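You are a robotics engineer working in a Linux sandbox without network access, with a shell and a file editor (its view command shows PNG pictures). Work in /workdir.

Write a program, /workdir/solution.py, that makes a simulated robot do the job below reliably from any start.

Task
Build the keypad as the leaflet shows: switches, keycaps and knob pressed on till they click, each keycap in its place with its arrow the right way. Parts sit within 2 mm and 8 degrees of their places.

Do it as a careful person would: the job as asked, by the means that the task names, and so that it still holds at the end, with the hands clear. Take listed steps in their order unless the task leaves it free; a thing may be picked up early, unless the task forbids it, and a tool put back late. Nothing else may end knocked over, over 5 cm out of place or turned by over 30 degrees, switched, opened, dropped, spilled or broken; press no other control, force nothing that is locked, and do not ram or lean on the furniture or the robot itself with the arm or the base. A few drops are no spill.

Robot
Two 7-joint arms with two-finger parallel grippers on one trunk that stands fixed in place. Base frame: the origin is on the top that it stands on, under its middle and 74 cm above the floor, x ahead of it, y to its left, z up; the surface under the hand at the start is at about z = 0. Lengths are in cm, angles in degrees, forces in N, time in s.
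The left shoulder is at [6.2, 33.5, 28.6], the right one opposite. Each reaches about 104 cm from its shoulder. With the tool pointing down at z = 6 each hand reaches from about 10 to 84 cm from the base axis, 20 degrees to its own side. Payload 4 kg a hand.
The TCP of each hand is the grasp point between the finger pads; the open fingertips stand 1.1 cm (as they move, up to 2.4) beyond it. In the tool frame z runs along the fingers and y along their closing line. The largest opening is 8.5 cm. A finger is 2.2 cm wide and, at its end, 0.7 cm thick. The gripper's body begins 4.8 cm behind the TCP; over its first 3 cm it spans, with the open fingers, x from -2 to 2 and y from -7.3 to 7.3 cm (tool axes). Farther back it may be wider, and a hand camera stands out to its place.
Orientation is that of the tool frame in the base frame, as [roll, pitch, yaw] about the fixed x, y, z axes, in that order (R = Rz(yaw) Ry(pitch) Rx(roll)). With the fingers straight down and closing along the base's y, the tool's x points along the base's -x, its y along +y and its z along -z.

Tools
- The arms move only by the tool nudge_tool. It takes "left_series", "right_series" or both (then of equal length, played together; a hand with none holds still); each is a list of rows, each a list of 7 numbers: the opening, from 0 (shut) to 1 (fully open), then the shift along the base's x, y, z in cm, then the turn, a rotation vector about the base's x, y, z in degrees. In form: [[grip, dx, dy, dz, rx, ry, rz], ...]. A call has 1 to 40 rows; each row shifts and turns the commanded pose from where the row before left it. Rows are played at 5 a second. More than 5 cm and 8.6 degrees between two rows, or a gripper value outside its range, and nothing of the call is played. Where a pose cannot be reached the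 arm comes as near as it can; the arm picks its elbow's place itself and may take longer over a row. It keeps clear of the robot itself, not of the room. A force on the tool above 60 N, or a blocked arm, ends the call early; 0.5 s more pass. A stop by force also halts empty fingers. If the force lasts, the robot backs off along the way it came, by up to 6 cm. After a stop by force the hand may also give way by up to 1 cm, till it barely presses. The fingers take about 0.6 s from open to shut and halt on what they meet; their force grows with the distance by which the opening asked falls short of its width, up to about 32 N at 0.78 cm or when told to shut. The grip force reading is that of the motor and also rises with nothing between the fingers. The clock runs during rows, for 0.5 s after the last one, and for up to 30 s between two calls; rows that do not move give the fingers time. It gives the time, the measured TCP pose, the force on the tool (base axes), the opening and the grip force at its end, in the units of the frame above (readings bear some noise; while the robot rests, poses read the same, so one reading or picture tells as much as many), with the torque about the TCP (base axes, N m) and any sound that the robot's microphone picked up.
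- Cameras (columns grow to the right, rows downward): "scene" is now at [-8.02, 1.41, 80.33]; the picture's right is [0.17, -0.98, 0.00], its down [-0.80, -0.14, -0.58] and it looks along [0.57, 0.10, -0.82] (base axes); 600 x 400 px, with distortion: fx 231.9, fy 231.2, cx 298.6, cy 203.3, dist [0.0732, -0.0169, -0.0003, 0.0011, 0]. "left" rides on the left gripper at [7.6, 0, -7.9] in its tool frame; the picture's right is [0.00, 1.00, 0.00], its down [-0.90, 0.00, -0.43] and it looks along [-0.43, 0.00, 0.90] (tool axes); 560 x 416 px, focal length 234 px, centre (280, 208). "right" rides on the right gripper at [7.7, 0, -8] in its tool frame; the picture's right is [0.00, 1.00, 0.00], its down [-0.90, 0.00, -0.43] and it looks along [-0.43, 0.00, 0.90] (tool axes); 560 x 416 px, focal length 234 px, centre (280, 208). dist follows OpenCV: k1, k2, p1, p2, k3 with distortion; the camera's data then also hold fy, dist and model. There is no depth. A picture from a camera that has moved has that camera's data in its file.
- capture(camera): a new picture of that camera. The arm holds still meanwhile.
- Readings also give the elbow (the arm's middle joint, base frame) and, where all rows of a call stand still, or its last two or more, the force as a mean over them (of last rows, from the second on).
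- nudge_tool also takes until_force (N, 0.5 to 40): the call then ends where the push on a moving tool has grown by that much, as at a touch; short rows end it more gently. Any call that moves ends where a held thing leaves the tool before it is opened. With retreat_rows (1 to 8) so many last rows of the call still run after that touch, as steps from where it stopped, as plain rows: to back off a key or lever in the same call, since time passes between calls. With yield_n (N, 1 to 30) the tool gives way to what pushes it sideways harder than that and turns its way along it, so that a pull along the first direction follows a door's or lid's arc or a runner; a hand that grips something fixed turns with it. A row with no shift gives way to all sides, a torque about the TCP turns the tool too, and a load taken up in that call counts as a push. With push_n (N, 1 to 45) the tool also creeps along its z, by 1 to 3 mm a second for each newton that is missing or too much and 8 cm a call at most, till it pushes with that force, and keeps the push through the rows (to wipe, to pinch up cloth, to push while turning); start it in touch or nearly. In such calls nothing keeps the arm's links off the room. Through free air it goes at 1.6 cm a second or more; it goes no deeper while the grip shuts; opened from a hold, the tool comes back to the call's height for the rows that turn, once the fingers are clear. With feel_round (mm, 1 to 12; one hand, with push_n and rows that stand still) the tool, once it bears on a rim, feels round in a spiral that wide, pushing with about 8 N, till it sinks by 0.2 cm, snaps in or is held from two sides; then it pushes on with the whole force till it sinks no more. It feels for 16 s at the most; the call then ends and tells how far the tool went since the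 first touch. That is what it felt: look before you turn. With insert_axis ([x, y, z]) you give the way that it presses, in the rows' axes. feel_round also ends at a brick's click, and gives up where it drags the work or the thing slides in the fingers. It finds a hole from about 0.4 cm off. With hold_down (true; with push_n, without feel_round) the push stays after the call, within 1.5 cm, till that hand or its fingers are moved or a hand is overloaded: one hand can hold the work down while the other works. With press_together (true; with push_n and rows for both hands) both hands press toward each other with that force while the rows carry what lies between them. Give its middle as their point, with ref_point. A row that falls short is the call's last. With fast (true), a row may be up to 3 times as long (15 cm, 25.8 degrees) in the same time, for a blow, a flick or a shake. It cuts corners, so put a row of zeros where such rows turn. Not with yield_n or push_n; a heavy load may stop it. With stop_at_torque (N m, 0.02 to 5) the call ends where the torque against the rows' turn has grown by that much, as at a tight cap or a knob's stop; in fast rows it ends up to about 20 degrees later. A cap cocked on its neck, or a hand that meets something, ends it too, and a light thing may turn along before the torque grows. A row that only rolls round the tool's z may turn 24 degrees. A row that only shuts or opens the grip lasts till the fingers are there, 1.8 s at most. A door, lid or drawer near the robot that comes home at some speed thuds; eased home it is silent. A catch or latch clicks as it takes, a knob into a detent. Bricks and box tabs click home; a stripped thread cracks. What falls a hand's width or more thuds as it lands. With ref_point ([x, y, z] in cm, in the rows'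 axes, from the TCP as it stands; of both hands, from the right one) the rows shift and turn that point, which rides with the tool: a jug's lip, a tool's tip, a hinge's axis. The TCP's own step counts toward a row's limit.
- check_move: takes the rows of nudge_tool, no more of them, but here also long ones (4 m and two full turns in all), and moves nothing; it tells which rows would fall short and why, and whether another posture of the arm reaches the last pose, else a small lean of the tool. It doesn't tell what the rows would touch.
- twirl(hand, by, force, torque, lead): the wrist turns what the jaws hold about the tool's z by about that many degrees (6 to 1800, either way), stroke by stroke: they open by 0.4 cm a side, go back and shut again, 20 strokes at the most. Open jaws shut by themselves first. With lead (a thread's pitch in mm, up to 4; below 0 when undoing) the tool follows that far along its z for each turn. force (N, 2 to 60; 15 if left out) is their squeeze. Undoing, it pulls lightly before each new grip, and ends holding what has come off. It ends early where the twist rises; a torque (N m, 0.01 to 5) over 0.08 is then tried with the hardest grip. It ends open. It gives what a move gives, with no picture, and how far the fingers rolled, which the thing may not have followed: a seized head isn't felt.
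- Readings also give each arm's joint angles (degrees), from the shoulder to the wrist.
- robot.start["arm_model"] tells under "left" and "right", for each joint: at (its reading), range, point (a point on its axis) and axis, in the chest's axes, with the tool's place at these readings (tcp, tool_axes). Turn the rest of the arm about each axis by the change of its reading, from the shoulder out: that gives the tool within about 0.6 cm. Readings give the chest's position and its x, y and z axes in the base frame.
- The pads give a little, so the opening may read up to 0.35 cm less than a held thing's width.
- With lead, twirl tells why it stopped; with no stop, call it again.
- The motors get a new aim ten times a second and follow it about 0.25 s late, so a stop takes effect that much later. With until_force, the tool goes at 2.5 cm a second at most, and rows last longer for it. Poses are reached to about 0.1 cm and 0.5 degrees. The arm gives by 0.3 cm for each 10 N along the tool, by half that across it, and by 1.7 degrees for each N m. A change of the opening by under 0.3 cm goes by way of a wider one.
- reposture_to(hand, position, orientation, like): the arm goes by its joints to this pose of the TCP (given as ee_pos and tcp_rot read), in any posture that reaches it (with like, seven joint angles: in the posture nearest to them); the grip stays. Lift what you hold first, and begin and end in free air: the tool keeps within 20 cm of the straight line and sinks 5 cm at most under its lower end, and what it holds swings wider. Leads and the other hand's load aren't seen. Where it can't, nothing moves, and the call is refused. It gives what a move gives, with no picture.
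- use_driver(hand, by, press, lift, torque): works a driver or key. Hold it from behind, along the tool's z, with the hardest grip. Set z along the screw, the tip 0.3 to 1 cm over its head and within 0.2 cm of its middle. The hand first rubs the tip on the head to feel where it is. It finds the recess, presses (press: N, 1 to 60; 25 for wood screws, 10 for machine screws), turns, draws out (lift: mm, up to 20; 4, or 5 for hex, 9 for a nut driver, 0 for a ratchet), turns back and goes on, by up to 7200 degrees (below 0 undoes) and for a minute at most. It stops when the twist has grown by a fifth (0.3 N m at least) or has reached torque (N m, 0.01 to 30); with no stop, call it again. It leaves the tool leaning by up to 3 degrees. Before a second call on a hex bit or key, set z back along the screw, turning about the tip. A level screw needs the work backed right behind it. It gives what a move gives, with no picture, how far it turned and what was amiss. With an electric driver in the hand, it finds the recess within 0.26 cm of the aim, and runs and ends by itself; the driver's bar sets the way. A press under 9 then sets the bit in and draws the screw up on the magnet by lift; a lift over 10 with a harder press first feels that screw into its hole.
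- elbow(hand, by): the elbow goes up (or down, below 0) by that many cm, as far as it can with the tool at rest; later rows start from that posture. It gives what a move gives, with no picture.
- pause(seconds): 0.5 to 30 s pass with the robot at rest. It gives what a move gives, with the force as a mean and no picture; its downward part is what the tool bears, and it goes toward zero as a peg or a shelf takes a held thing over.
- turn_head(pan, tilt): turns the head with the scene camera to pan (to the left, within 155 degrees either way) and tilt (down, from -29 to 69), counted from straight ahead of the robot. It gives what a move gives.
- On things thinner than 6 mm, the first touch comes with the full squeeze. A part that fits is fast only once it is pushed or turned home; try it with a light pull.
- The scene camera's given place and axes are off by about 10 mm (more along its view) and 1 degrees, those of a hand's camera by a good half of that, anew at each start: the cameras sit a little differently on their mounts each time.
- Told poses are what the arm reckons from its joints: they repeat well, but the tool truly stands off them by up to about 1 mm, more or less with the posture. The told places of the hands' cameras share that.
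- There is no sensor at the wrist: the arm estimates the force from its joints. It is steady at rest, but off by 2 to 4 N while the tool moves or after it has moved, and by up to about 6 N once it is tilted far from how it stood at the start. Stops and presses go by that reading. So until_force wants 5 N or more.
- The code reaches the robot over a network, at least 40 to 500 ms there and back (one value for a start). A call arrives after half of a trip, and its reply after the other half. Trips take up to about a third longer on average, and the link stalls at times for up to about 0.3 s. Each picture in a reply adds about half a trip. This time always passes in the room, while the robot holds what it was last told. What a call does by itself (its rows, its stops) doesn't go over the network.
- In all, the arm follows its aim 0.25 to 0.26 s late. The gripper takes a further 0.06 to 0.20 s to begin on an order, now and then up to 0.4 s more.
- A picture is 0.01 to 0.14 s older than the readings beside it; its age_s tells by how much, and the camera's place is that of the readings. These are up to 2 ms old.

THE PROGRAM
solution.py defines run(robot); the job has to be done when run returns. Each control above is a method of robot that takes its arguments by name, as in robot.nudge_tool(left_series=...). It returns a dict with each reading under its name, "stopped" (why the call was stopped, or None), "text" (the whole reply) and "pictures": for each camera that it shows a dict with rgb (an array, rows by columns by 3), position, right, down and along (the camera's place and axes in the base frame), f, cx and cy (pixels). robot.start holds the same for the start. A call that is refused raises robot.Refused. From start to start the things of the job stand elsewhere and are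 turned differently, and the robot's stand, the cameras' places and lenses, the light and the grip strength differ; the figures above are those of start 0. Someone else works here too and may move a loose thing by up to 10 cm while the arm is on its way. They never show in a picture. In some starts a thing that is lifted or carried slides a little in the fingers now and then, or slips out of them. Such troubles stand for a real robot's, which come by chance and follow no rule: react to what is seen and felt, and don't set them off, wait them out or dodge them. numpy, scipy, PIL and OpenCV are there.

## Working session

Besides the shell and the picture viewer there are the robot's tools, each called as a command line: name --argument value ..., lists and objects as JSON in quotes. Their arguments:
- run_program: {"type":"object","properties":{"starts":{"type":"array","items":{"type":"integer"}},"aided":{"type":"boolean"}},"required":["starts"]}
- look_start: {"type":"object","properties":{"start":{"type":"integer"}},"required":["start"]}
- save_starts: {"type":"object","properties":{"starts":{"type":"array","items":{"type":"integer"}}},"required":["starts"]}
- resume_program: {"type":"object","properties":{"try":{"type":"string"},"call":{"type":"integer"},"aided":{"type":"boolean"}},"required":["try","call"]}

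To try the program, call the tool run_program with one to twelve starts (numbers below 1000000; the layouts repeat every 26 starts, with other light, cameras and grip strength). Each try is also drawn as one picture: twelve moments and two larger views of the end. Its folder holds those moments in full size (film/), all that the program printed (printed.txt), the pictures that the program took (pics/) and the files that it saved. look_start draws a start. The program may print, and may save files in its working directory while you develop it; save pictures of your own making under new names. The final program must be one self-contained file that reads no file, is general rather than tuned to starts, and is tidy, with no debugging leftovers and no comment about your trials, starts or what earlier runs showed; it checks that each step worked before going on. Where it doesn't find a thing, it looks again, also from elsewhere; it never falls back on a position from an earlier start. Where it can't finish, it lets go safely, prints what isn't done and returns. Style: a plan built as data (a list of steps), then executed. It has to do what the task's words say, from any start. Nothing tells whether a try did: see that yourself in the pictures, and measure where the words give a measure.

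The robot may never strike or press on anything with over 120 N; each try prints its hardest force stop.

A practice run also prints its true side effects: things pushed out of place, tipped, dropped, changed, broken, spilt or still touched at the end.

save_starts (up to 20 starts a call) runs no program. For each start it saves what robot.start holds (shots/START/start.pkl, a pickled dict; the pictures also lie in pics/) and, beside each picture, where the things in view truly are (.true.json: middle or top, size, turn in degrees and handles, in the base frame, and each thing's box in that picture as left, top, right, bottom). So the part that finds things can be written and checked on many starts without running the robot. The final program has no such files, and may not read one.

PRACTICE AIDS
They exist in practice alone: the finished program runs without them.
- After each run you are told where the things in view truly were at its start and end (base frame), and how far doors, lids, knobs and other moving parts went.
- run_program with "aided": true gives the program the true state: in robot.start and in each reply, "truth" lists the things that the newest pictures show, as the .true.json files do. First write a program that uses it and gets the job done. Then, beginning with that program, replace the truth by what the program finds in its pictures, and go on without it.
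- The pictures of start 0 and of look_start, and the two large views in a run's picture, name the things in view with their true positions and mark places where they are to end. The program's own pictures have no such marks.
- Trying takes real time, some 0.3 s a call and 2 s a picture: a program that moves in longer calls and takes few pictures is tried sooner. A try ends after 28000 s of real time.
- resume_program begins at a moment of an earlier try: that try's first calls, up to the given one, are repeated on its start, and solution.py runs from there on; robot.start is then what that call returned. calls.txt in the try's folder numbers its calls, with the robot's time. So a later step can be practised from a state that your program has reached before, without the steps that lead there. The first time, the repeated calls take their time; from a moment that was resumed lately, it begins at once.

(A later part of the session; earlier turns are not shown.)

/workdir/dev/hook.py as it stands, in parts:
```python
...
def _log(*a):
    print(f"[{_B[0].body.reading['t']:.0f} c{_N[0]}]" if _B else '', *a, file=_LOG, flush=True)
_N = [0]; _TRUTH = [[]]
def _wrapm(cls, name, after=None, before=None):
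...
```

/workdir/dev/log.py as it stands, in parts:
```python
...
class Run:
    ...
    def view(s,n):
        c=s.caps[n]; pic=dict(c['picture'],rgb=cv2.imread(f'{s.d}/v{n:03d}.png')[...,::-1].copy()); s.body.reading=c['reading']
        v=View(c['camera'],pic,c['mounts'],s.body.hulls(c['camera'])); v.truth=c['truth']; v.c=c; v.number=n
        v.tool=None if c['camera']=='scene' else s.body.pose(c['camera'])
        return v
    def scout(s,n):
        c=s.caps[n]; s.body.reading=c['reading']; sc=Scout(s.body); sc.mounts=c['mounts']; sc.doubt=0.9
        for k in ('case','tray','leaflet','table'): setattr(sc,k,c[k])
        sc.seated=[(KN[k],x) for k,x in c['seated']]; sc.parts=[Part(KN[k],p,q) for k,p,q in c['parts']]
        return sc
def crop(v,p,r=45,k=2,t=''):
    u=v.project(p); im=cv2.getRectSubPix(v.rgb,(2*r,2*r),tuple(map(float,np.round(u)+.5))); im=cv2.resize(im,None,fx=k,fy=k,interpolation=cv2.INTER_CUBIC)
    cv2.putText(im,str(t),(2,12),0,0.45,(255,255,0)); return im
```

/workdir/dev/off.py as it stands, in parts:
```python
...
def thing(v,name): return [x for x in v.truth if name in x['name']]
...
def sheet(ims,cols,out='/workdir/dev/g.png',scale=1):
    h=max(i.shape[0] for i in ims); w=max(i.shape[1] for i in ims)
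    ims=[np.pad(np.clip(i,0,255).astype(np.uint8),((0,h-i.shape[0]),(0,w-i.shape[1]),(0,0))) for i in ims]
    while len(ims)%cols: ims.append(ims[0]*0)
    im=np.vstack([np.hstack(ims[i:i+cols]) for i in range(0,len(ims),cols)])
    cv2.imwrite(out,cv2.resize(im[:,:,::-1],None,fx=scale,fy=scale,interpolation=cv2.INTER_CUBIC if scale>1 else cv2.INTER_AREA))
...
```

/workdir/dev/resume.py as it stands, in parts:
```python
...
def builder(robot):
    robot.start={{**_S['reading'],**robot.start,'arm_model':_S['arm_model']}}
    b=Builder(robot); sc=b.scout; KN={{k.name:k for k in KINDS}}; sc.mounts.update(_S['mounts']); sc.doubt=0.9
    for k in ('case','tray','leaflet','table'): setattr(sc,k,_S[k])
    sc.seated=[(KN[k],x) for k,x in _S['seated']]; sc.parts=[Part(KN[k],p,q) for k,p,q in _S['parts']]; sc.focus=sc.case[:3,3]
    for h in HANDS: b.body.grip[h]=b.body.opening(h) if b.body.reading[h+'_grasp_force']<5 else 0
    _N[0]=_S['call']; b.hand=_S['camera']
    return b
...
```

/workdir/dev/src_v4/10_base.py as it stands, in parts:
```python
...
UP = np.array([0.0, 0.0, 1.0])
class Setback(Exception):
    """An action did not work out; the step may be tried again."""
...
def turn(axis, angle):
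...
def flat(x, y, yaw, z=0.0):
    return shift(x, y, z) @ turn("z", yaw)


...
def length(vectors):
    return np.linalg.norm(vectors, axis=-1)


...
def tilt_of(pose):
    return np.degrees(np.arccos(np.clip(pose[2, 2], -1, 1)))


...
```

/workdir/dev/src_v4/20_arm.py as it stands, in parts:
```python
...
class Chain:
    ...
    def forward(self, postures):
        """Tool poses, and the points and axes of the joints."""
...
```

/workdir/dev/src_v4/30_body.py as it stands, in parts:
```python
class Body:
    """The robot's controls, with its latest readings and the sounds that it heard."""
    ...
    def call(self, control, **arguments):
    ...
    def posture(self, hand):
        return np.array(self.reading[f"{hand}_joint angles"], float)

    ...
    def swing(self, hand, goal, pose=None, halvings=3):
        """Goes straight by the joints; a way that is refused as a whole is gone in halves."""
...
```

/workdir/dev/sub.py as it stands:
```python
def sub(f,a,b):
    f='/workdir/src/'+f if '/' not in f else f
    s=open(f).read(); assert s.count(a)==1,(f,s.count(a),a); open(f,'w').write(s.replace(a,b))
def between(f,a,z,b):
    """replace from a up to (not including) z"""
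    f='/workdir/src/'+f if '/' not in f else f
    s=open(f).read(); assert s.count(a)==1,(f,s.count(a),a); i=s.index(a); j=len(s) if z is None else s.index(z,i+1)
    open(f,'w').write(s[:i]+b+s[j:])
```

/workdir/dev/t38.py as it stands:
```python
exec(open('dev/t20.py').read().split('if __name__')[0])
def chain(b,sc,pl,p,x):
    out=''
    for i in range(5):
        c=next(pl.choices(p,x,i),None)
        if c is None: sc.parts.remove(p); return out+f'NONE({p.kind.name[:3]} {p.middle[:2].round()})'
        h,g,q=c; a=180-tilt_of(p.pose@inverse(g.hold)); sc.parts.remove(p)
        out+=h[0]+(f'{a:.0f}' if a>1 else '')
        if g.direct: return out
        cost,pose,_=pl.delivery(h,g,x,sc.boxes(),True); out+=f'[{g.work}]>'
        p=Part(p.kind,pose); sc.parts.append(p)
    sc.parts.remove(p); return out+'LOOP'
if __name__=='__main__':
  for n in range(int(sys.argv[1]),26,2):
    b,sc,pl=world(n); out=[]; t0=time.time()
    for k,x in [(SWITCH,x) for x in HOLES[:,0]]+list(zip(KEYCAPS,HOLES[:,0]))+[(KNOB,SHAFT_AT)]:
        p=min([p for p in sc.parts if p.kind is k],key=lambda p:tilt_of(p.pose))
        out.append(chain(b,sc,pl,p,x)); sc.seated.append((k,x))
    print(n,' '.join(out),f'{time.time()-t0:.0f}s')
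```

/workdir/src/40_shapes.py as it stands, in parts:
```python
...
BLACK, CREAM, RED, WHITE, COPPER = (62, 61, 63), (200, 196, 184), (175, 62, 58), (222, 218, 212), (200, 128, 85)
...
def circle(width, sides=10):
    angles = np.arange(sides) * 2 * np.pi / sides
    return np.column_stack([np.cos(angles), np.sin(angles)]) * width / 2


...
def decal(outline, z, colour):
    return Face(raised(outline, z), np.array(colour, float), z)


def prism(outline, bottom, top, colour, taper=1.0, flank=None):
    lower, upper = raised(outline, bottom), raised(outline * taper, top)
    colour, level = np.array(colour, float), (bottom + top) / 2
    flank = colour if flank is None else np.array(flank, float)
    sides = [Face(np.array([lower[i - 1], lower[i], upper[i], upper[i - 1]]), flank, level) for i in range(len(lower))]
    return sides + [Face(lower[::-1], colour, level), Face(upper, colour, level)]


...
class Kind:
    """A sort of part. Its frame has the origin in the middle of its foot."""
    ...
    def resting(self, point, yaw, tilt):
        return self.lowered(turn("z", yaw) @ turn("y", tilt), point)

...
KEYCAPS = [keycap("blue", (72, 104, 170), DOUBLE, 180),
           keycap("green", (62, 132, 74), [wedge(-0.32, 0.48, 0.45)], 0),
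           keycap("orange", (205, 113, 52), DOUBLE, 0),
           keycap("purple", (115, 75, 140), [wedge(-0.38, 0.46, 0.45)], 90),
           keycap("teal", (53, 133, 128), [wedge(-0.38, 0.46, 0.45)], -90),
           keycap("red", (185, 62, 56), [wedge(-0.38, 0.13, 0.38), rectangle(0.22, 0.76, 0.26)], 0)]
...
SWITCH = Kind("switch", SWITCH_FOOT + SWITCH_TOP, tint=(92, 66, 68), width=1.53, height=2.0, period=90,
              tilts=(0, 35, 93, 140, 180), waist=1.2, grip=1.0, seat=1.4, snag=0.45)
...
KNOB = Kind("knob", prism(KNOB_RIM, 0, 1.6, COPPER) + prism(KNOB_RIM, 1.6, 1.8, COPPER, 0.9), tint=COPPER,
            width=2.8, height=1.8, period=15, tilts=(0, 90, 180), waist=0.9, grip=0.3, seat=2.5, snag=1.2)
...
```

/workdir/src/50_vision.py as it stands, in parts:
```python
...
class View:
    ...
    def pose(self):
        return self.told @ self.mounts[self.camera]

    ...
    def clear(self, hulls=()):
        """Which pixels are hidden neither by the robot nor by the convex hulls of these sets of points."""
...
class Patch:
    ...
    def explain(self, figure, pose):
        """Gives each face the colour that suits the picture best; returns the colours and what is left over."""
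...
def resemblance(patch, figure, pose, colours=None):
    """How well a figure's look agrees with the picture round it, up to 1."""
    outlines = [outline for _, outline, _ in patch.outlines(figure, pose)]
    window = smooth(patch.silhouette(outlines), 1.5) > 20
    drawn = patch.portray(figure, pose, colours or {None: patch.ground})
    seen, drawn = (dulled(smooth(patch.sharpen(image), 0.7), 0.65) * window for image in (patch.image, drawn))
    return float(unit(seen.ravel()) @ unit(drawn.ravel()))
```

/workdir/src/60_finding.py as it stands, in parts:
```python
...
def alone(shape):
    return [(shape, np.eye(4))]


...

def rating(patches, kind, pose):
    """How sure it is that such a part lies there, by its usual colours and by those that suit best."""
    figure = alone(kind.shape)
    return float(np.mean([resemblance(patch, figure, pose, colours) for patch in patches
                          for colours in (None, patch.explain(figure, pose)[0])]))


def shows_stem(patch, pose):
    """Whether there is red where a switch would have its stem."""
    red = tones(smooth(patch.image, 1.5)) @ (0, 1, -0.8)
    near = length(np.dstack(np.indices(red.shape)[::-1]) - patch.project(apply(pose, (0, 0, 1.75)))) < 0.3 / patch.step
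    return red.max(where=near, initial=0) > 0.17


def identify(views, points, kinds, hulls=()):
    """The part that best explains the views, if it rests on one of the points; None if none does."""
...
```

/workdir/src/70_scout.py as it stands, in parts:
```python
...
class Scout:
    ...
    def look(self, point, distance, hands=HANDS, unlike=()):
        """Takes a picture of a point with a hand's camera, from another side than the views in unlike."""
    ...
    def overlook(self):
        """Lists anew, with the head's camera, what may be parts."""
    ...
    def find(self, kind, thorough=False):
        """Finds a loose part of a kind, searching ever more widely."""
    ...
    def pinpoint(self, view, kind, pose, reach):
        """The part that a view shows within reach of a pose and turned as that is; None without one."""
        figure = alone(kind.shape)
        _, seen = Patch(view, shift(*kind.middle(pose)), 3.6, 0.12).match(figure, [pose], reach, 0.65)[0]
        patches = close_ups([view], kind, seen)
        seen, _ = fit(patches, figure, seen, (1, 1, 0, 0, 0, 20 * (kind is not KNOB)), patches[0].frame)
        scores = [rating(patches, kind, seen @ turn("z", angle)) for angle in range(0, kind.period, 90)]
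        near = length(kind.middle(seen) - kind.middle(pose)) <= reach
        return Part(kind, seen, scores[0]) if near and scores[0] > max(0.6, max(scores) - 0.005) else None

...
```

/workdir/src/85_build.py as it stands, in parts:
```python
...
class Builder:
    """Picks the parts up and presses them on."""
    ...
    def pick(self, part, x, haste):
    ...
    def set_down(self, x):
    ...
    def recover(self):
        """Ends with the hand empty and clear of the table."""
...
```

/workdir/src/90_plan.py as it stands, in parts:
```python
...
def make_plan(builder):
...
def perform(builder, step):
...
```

View /tmp/g.png

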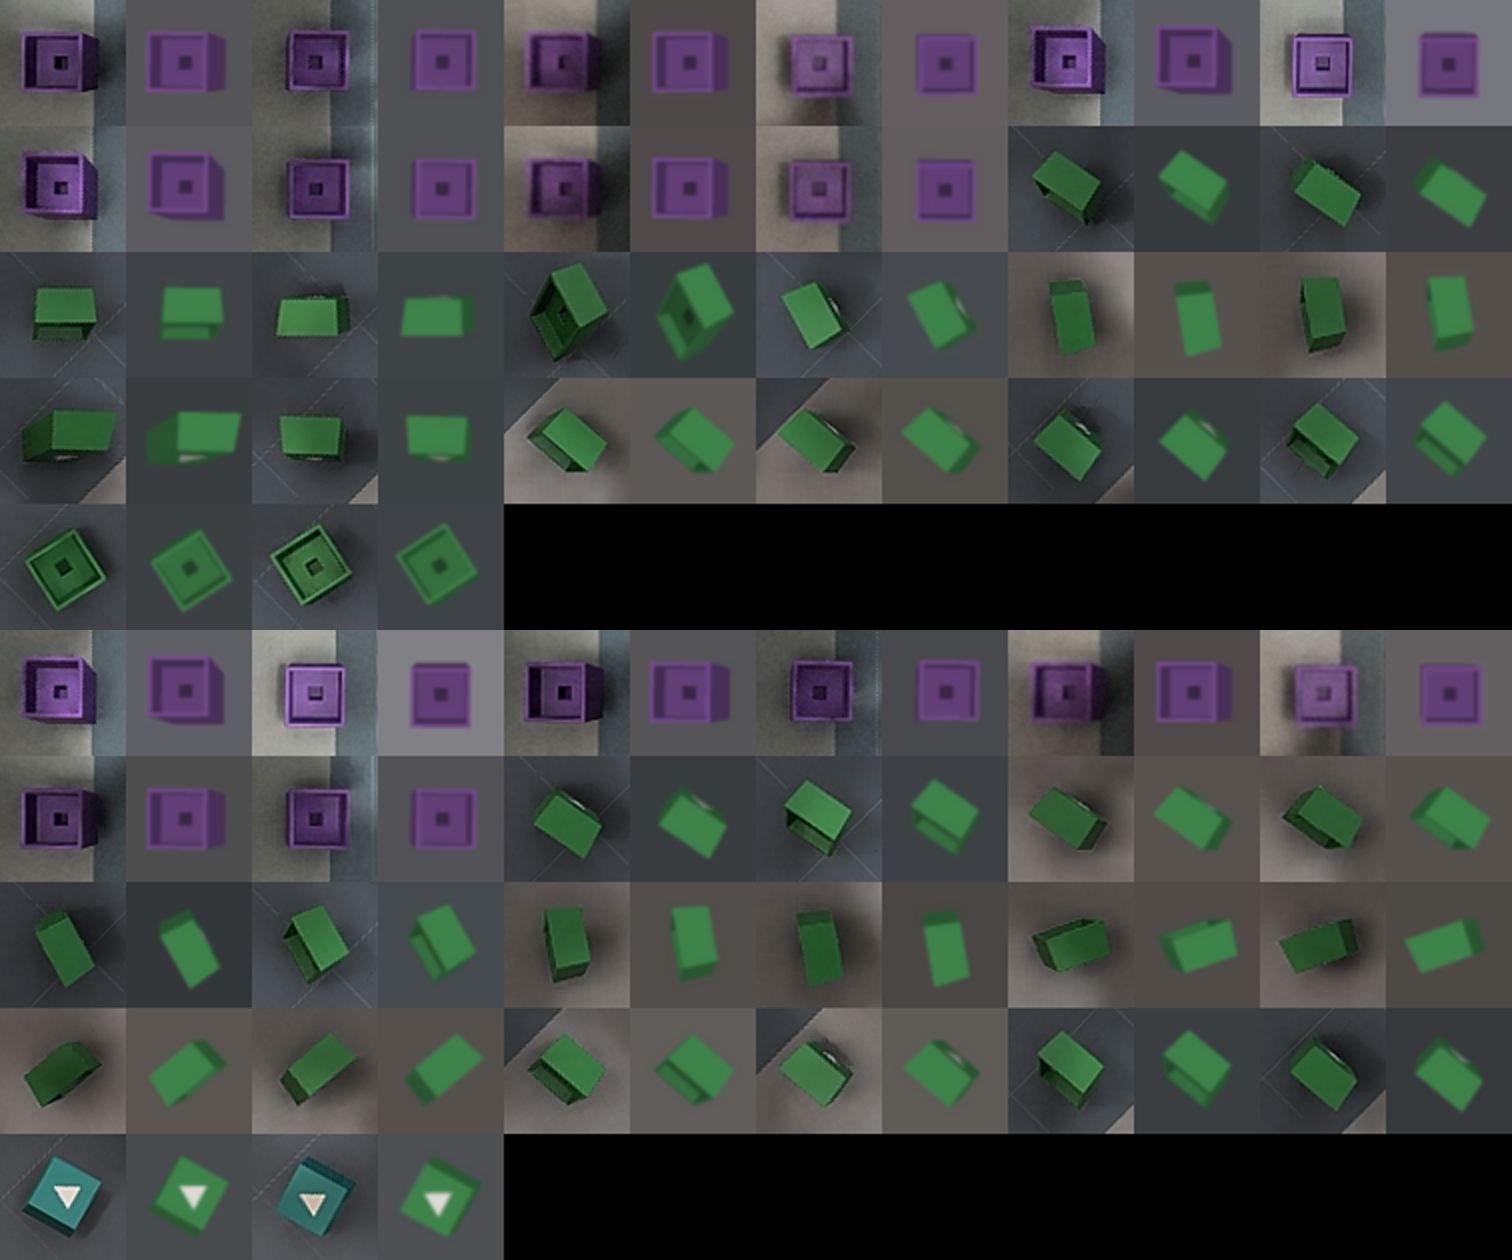

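```bash
cd /workdir && python - <<'E'
exec(open('dev/sub.py').read())
sub('70_scout.py','''        scores = [rating(patches, kind, seen @ turn("z", angle)) for angle in range(0, kind.period, 90)]
''','''        rivals = range(0, kind.period if tilt_of(pose) < 60 else 1, 90)
        scores = [rating(patches, kind, seen @ turn("z", angle)) for angle in rivals]
''')
E
cat > dev/e3.py <<'E'
_sides=sides_of
def force(b,kind,tilt,bite=None):
    global sides_of
    def so(part):
        for yaw in range(0,360,30 if kind is KNOB else 90):
            yield part.pose@flat(0,0,yaw,kind.waist),kind.width,[(kind.resting((0,0,0),0,t)@turn('z',-yaw),7) for t in (tilt,-tilt)]
    part=b.scout.find(kind); sides_of=so
    try: b.pick(part,0,0); b.set_down(0)
    finally: sides_of=_sides
def run(robot):
    b=builder(robot); sc=b.scout; sc.overlook()
    for tilt in (90,160):
        try: force(b,KNOB,tilt)
        except Setback as e: print(e); b.recover()
        V=[]
        for i in range(4): V.append(sc.look(sc.focus,15,[b.hand],V))
        print(len(_CAPS),[x for x in _TRUTH[0] if 'knob' in x['name']])
E
grep -n -B3 "MOUNT knob" runs/020_start69/log.txt | cut -c1-150;  grep -A1 "MOUNT knob" runs/020_start69/log.txt | cut -c1-150; grep -A1 "MOUNT blue" runs/020_start69/log.txt | cut -c1-150; grep  "measure" runs/020_start69/log.txt; python dev/resume.py 020_start69 18 dev/e3.py
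```

```text
145-[917 c516]   feel [3.93 0.09 4.41] y179.8 t179.9 F[-0.7, 1.7, 0.6]
146-[920 c518]     nudge_tool stopped None heard snap
147-[920 c518]   felt None [3.94 0.08 3.79] y179.8 t179.9 F[1.0, 0.6, 2.0] ['snap']
148:[922 c520] MOUNT knob 8.04 cpu 93
[922 c520] MOUNT knob 8.04 cpu 93
[939 c526]  inspect v98 [40.25 13.25  1.  ] ['knob [39.78 12.76  0.9 ] y-5 t0 s0.90 true-est [0.12 0.14 0.  ] yaw -176.0 tilt 0']
[548 c276] MOUNT blue keycap -8.65 cpu 65
[570 c286]  inspect v56 [12.75 16.5   1.  ] ['blue k [13.64 16.57  0.6 ] y66 t0 s0.97 true-est [-0.04  0.13  0.  ] yaw 65.0 tilt 0']
[174 c68] measure v18 [50.17  6.13] 44 cpu 20
1791 solution.py
resume at call 68
```

resume_program --try "020_start69" --call 68 --aided true

```text
start 69: the program ran to its end; ended at 383 s after 107 calls; force stops 0; side effects: none; picture: runs/022_start69/film.png
truly, at the start (base frame, cm): keypad case middle [50.3, 6.2, 1.9], turned 34.0 degrees; key switch middle [75.3, -15.4, 1.0], turned -35.0 degrees; blue keycap middle [13.6, 16.7, 0.6], turned 65.0 degrees; key switch middle [56.5, -6.1, 1.0], turned -6.0 degrees; green keycap middle [32.9, 23.8, 0.6], turned 75.0 degrees; key switch middle [42.9, -13.6, 1.0], turned -109.0 degrees; orange keycap middle [5.2, 16.6, 0.6], turned -43.0 degrees; key switch middle [63.1, -27.7, 1.8], turned 135.0 degrees; purple keycap middle [25.4, 16.7, 0.6], turned -21.0 degrees; key switch middle [48.8, -34.5, 1.0], turned -109.0 degrees; teal keycap middle [21.2, 4.0, 0.6], turned 60.0 degrees; key switch middle [52.2, -17.5, 1.0], turned -170.0 degrees; red keycap middle [26.0, 0.4, 0.6], turned -25.0 degrees; copper knob middle [39.9, 12.9, 0.9], turned -176.0 degrees; leaflet middle [23.8, -23.1, 13.3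], turned 139.0 degrees
truly, at the end (base frame, cm): keypad case middle [50.3, 6.2, 1.9], turned 34.0 degrees; key switch middle [75.3, -15.4, 1.0], turned -35.0 degrees; blue keycap middle [13.6, 16.7, 0.6], turned 65.0 degrees; key switch middle [56.5, -6.1, 1.0], turned -6.0 degrees; green keycap middle [32.9, 23.8, 0.6], turned 75.0 degrees; key switch middle [42.9, -13.6, 1.0], turned -109.0 degrees; orange keycap middle [5.2, 16.6, 0.6], turned -43.0 degrees; key switch middle [63.1, -27.7, 1.8], turned 135.0 degrees; purple keycap middle [25.4, 16.7, 0.6], turned -21.0 degrees; key switch middle [48.8, -34.5, 1.0], turned -109.0 degrees; teal keycap middle [21.2, 4.0, 0.6], turned 60.0 degrees; key switch middle [52.2, -17.5, 1.0], turned -170.0 degrees; red keycap middle [26.0, 0.4, 0.6], turned -25.0 degrees; copper knob middle [45.8, 14.7, 0.9], turned 49.0 degrees; leaflet middle [23.8, -23.1, 13.3], turned 139.0 degrees
9 [{'name': 'copper knob', 'centre': [46.1, 15.2, 1.4], 'size': [2.8, 2.8, 1.8], 'yaw': 129.0, 'tilt': 87, 'foot_top_z': [-0.4, 3.2]}]
17 [{'name': 'copper knob', 'centre': [45.8, 14.7, 0.9], 'size': [2.8, 2.8, 1.8], 'yaw': 49.0, 'tilt': 180, 'foot_top_z': [0.0, 1.8]}]
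```

```bash
cd /workdir; cut -c1-200 runs/022_start69/log.txt; cat > dev/t56.py <<'E'
exec(open('/workdir/dev/clean.py').read())
R=Run('022_start69'); ims=[]
for n in range(1,len(R.caps)):
    v=R.view(n); k=thing(v,'knob')
    if k: ims.append(crop(v,k[0]['centre'],36,3,f"{n} t{k[0].get('tilt')}"))
sheet(ims,6)
E
python dev/t56.py
```

```text
[181 c73] overlook v0 [50.17  6.13] 43 cpu 1
[202 c81]  inspect v2 [40.25 13.25  1.  ] ['knob [39.75 12.94  0.9 ] y-2 t0 s0.91 true-est [ 0.15 -0.04  0.  ] yaw -176.0 tilt 0']
[214 c86]   pinpoint v3 pick [0.03 0.   0.01] knob [39.75 12.91  0.9 ] y-2 t0 s0.77 true-est [ 0.15 -0.01  0.  ] yaw -176.0 tilt 0
[223 c93]   picked left work 7 tilt 30 30 op 2.76 [-0.09  0.    2.03]
[244 c100]   feel [2.56 9.61 1.81] y-94.4 t89.8 F[2.2, 1.7, -1.2]
[249 c105]   felt None [2.57 9.61 1.35] y-94.7 t90.0 F[4.1, 2.0, 3.0] []
[249 c105]   let go [2.57 9.61 1.35] y-94.7 t90.0 F[4.1, 2.0, 3.0]
[307 c132]  inspect v10 [46.01 15.04  1.35] ['knob [45.99 15.28  1.41] y-149 t90 s0.72 true-est [ 0.11 -0.08 -0.01] yaw 129.0 tilt 87']
[316 c137]   pinpoint v11 pick [ 0.   -0.02 -0.01] knob [46.01 15.29  1.41] y-149 t90 s0.64 true-est [ 0.09 -0.09 -0.01] yaw 129.0 tilt 87
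[326 c144]   picked left work 7 tilt 15 105 op 2.81 [-0.27 -0.    1.82]
[328 c145]   ! call reposture_to was refused: it found no way there; nothing moved
[332 c146]   ! call reposture_to was refused: it found no way there; nothing moved
[344 c152]   feel [1.95 9.62 2.46] y-4.9 t160.1 F[3.6, 3.8, -1.6]
[348 c156]   felt None [1.95 9.62 2.15] y-4.9 t160.2 F[2.2, 2.7, 2.1] []
[348 c156]   let go [1.95 9.62 2.15] y-4.9 t160.2 F[2.2, 2.7, 2.1]
```

View /workdir/dev/g.png

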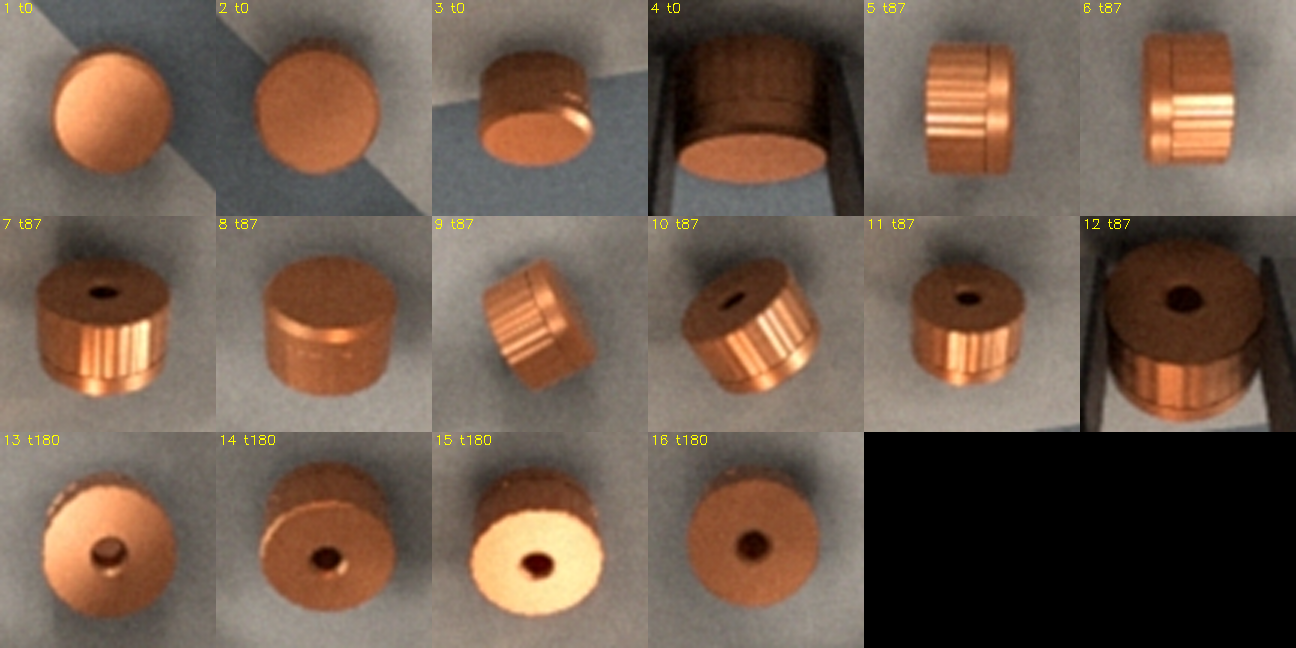

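```bash
cd /workdir && python - <<'E'
exec(open('dev/sub.py').read())
between('40_shapes.py','KNOB_RIM =','KINDS =','''KNOB_SHAPE = (prism(circle(2.82, sides=16), 0, 1.6, COPPER) + prism(circle(2.82, sides=16), 1.6, 1.8, COPPER, 0.9)
              + [decal(circle(0.68)[::-1], 0, (60, 30, 20))])
KNOB = Kind("knob", KNOB_SHAPE, tint=COPPER, width=2.8, height=1.8, period=15,
            tilts=(0, 89, 180), waist=0.9, grip=0.3, seat=2.5, snag=1.2)
''')
E
cat > dev/t57.py <<'E'
exec(open('/workdir/dev/clean.py').read())
import re
jobs=[('022_start69',a,b) for a,b in [(1,2),(9,10)]+list(itertools.combinations((5,6,7,8),2))+list(itertools.combinations((13,14,15,16),2))]
for d in sorted(glob.glob('runs/0[12][067]_start*')):
    if not os.path.exists(d+'/log.txt'): continue
    m=re.search(r"inspect v(\d+) [^\n]*\['knob",open(d+'/log.txt').read())
    if m: jobs.append((d[5:],int(m.group(1))-1,int(m.group(1))))
_P=Part; L=[]
def Part(*a): p=_P(*a); L.append(p); return p
for d,a,b in jobs[int(sys.argv[1])::2]:
    R=Run(d); V=[R.view(b),R.view(a)]; x=thing(V[0],'knob')[0]; L.clear(); t=time.time()
    r=identify(V,[np.array(x['centre'])*(1-UP)+(.3,.2,0)],[KNOB,SWITCH,KEYCAPS[2]])
    print(d,a,b,x.get('tilt'),'|',r and (round(tilt_of(r.pose)),r.pose[:2,2].round(1),'%.2f'%length(r.middle-x['centre'])),' '.join(f"{p.kind.name[:2]}{tilt_of(p.pose):.0f}:{p.score:.2f}" for p in sorted(L,key=lambda p:-p.score)),'%.1fs'%(time.time()-t))
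E
sh dev/two.sh dev/t57.py
```

```text
022_start69 1 2 0 | (0, array([0., 0.]), '0.17') kn0:0.91 kn0:0.91 1.1s
022_start69 5 6 87 | (89, array([-0.9, -0.5]), '0.20') kn89:0.70 kn95:0.68 or94:0.57 or94:0.56 or94:0.56 or94:0.56 or94:0.56 or94:0.51 2.7s
022_start69 5 8 87 | (86, array([-0.9, -0.5]), '0.21') kn86:0.73 kn87:0.72 1.4s
022_start69 6 8 87 | (84, array([-0.9, -0.5]), '0.24') kn84:0.73 kn84:0.73 1.6s
022_start69 13 14 180 | (180, array([0., 0.]), '0.11') kn180:0.86 kn180:0.85 kn0:0.70 kn0:0.69 1.4s
022_start69 13 16 180 | (180, array([0., 0.]), '0.11') kn180:0.91 kn180:0.91 kn0:0.77 kn0:0.77 1.5s
022_start69 14 16 180 | (180, array([0., 0.]), '0.11') kn180:0.91 kn180:0.91 kn0:0.75 kn0:0.75 1.2s
016_start27 84 85 0 | (0, array([0., 0.]), '0.03') kn0:0.90 kn0:0.90 1.2s
016_start29 94 95 0 | (0, array([0., 0.]), '0.02') kn0:0.91 kn0:0.91 1.8s
016_start39 80 81 0 | (0, array([0., 0.]), '0.03') kn0:0.89 kn0:0.89 1.6s
016_start50 93 94 0 | (0, array([0., 0.]), '0.07') kn0:0.93 kn0:0.93 1.1s
017_start52 89 90 0 | (0, array([0., 0.]), '0.06') kn0:0.84 kn0:0.84 1.3s
017_start58 112 113 0 | (0, array([0., 0.]), '0.13') kn0:0.85 kn0:0.85 1.5s
017_start60 95 96 0 | (0, array([0., 0.]), '0.10') kn0:0.92 kn0:0.92 1.1s
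017_start63 90 91 0 | (0, array([0., 0.]), '0.15') kn0:0.91 kn0:0.91 1.7s
017_start66 94 95 0 | (0, array([0., 0.]), '0.07') kn0:0.90 kn0:0.90 1.7s
017_start68 38 39 0 | (0, array([0., 0.]), '0.12') kn0:0.79 kn0:0.79 1.0s
020_start56 97 98 0 | (0, array([0., 0.]), '0.03') kn0:0.83 kn0:0.83 1.2s
020_start65 96 97 0 | (0, array([0., 0.]), '0.06') kn0:0.88 kn0:0.88 1.4s
020_start70 97 98 0 | (0, array([0., 0.]), '0.11') kn0:0.81 kn0:0.81 1.2s
020_start73 94 95 0 | (0, array([0., 0.]), '0.02') kn0:0.92 kn0:0.92 1.0s
020_start75 65 66 0 | (0, array([0., 0.]), '0.02') kn0:0.92 kn0:0.92 1.4s
020_start94 105 106 0 | (0, array([0., 0.]), '0.05') kn0:0.89 kn0:0.88 1.3s
022_start69 9 10 87 | (86, array([-0.9, -0.5]), '0.17') kn86:0.71 kn84:0.64 1.5s
022_start69 5 7 87 | None kn83:0.64 kn83:0.64 1.5s
022_start69 6 7 87 | (86, array([-0.9, -0.5]), '0.20') kn86:0.69 kn84:0.65 1.4s
022_start69 7 8 87 | (85, array([-0.9, -0.5]), '0.18') kn85:0.72 kn85:0.66 1.2s
022_start69 13 15 180 | (180, array([0., 0.]), '0.10') kn180:0.83 kn180:0.83 kn0:0.65 kn0:0.64 1.5s
022_start69 14 15 180 | (180, array([ 0., -0.]), '0.10') kn180:0.84 kn180:0.84 kn0:0.65 kn0:0.56 1.1s
022_start69 15 16 180 | (180, array([0., 0.]), '0.11') kn180:0.88 kn180:0.88 kn0:0.70 kn0:0.70 1.3s
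016_start28 116 117 0 | (0, array([0., 0.]), '0.07') kn0:0.93 kn0:0.93 1.4s
016_start35 93 94 0 | (0, array([0., 0.]), '0.18') kn0:0.87 kn0:0.87 2.1s
016_start45 95 96 0 | (0, array([0., 0.]), '0.06') kn0:0.90 kn0:0.90 1.4s
016_start51 105 106 0 | (0, array([0., 0.]), '0.10') kn0:0.87 kn0:0.87 kn180:0.81 kn180:0.81 1.6s
017_start57 121 122 0 | (0, array([0., 0.]), '0.16') kn0:0.88 kn0:0.88 1.6s
017_start59 63 64 0 | (0, array([0., 0.]), '0.10') kn0:0.84 kn0:0.84 1.4s
017_start62 88 89 0 | (0, array([0., 0.]), '0.08') kn0:0.92 kn0:0.92 1.0s
017_start64 58 59 0 | (0, array([0., 0.]), '0.11') kn0:0.87 kn0:0.87 1.6s
017_start67 95 96 0 | (0, array([0., 0.]), '0.04') kn0:0.81 kn0:0.81 kn180:0.72 kn180:0.72 1.6s
020_start55 122 123 0 | (0, array([0., 0.]), '0.04') kn0:0.85 kn0:0.85 1.1s
020_start61 68 69 0 | (0, array([0., 0.]), '0.12') kn0:0.85 kn0:0.85 kn180:0.79 1.2s
020_start69 97 98 0 | (0, array([0., 0.]), '0.18') kn0:0.89 kn0:0.89 1.3s
020_start72 109 110 0 | (0, array([0., 0.]), '0.11') kn0:0.79 kn0:0.79 1.3s
020_start74 129 130 0 | (0, array([0., 0.]), '0.14') kn0:0.80 kn0:0.79 1.0s
020_start83 130 131 0 | (0, array([0., 0.]), '0.09') kn0:0.78 kn0:0.78 1.1s
```

```bash
cd /workdir && python - <<'E'
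exec(open('dev/sub.py').read())
between('60_finding.py','def rating(','def shows_stem','''def rating(patches, kind, pose):
    """How sure it is that such a part lies there, by its usual colours and by those that suit best; the knob glints."""
    figure = alone(kind.shape)
    return float(np.mean([resemblance(patch, figure, pose, colours) for patch in patches
                          for colours in (None, patch.explain(figure, pose)[0])])) + 0.08 * (kind is KNOB)


''')
sub('/workdir/dev/hook.py',"> 2200:","> _LIMIT[0]:")
sub('/workdir/dev/hook.py',"_N = [0];","_LIMIT = [2200]; _N = [0];")
E
cat > dev/stress.py <<'E'

# ---- practice harness: lets go of parts in mid-carry
_LIMIT[0]=3000
_rg=np.random.default_rng(); _carry=Builder.carry; _done=set(); _travel=Body.travel; _swing=Body.swing; _ARM=[0]
def _c(self,x):
    key=(self.grasp.kind.name,x); _ARM[0]=0
    if key not in _done and x!=0:
        _done.add(key); _ARM[0]=_rg.random()<(0.4 if self.grasp.kind is SWITCH else 0.55 if self.grasp.kind in KEYCAPS else 0.9)
    return _carry(self,x)
Builder.carry=_c
def _t(self,hand,goal,boxes,pose=None):
    if not _ARM[0] or hand!=_B[0].hand or _B[0].grasp is None: return _travel(self,hand,goal,boxes,pose)
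    _ARM[0]=0; stops=[self.posture(hand)]
    Body.swing=lambda s,h,g,*a: stops.append(g)
    try: _travel(self,hand,goal,boxes,pose)
    finally: Body.swing=_swing
    path=np.vstack([np.linspace(a,b,20) for a,b in zip(stops,stops[1:])]); P=self.chains[hand].forward(path)[0][:,:3,3]
    way=np.r_[0,np.cumsum(length(np.diff(P,axis=0)))]; s=max(0,_rg.uniform(0,way[-1])-9); i=int(np.searchsorted(way,s))
    for g in stops[1:i//20+1]+[path[i]]:
        if np.abs(g-self.posture(hand)).max()>1: self.swing(hand,g)
    Q=np.array([np.interp(way[i]+3*np.arange(4),way,c) for c in P.T]).T; op=(_B[0].grasp.width+1.2)/8.5
    self.call('nudge_tool',**{hand+'_series':[[g,*d.tolist(),0,0,0] for g,d in zip((0,op,op),np.diff(Q,axis=0))]+[[op,0,0,0,0,0,0]]*3+[[0,0,0,0,0,0,0]]*4})
    raise Setback(f'LET GO at {Q[2].round(0)}')
Body.travel=_t
def _run(robot):
    b=Builder(robot); lost=set()
    for step in make_plan(b):
        step.attempts=min(step.attempts,5)
        if step.action==b.mount and step.arguments[1] in lost: continue
        if not perform(b,step):
            print('FAILED',step.name); _log('FAILED',step.name); lost.add(step.arguments[1] if step.action==b.mount else 0)
            with suppress(Setback): b.recover()
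E
sh dev/two.sh dev/t38.py | grep -c -E "NONE|LOOP"; sh dev/build.sh dev dev/stress.py
```

```text
0
1796 solution.py
```

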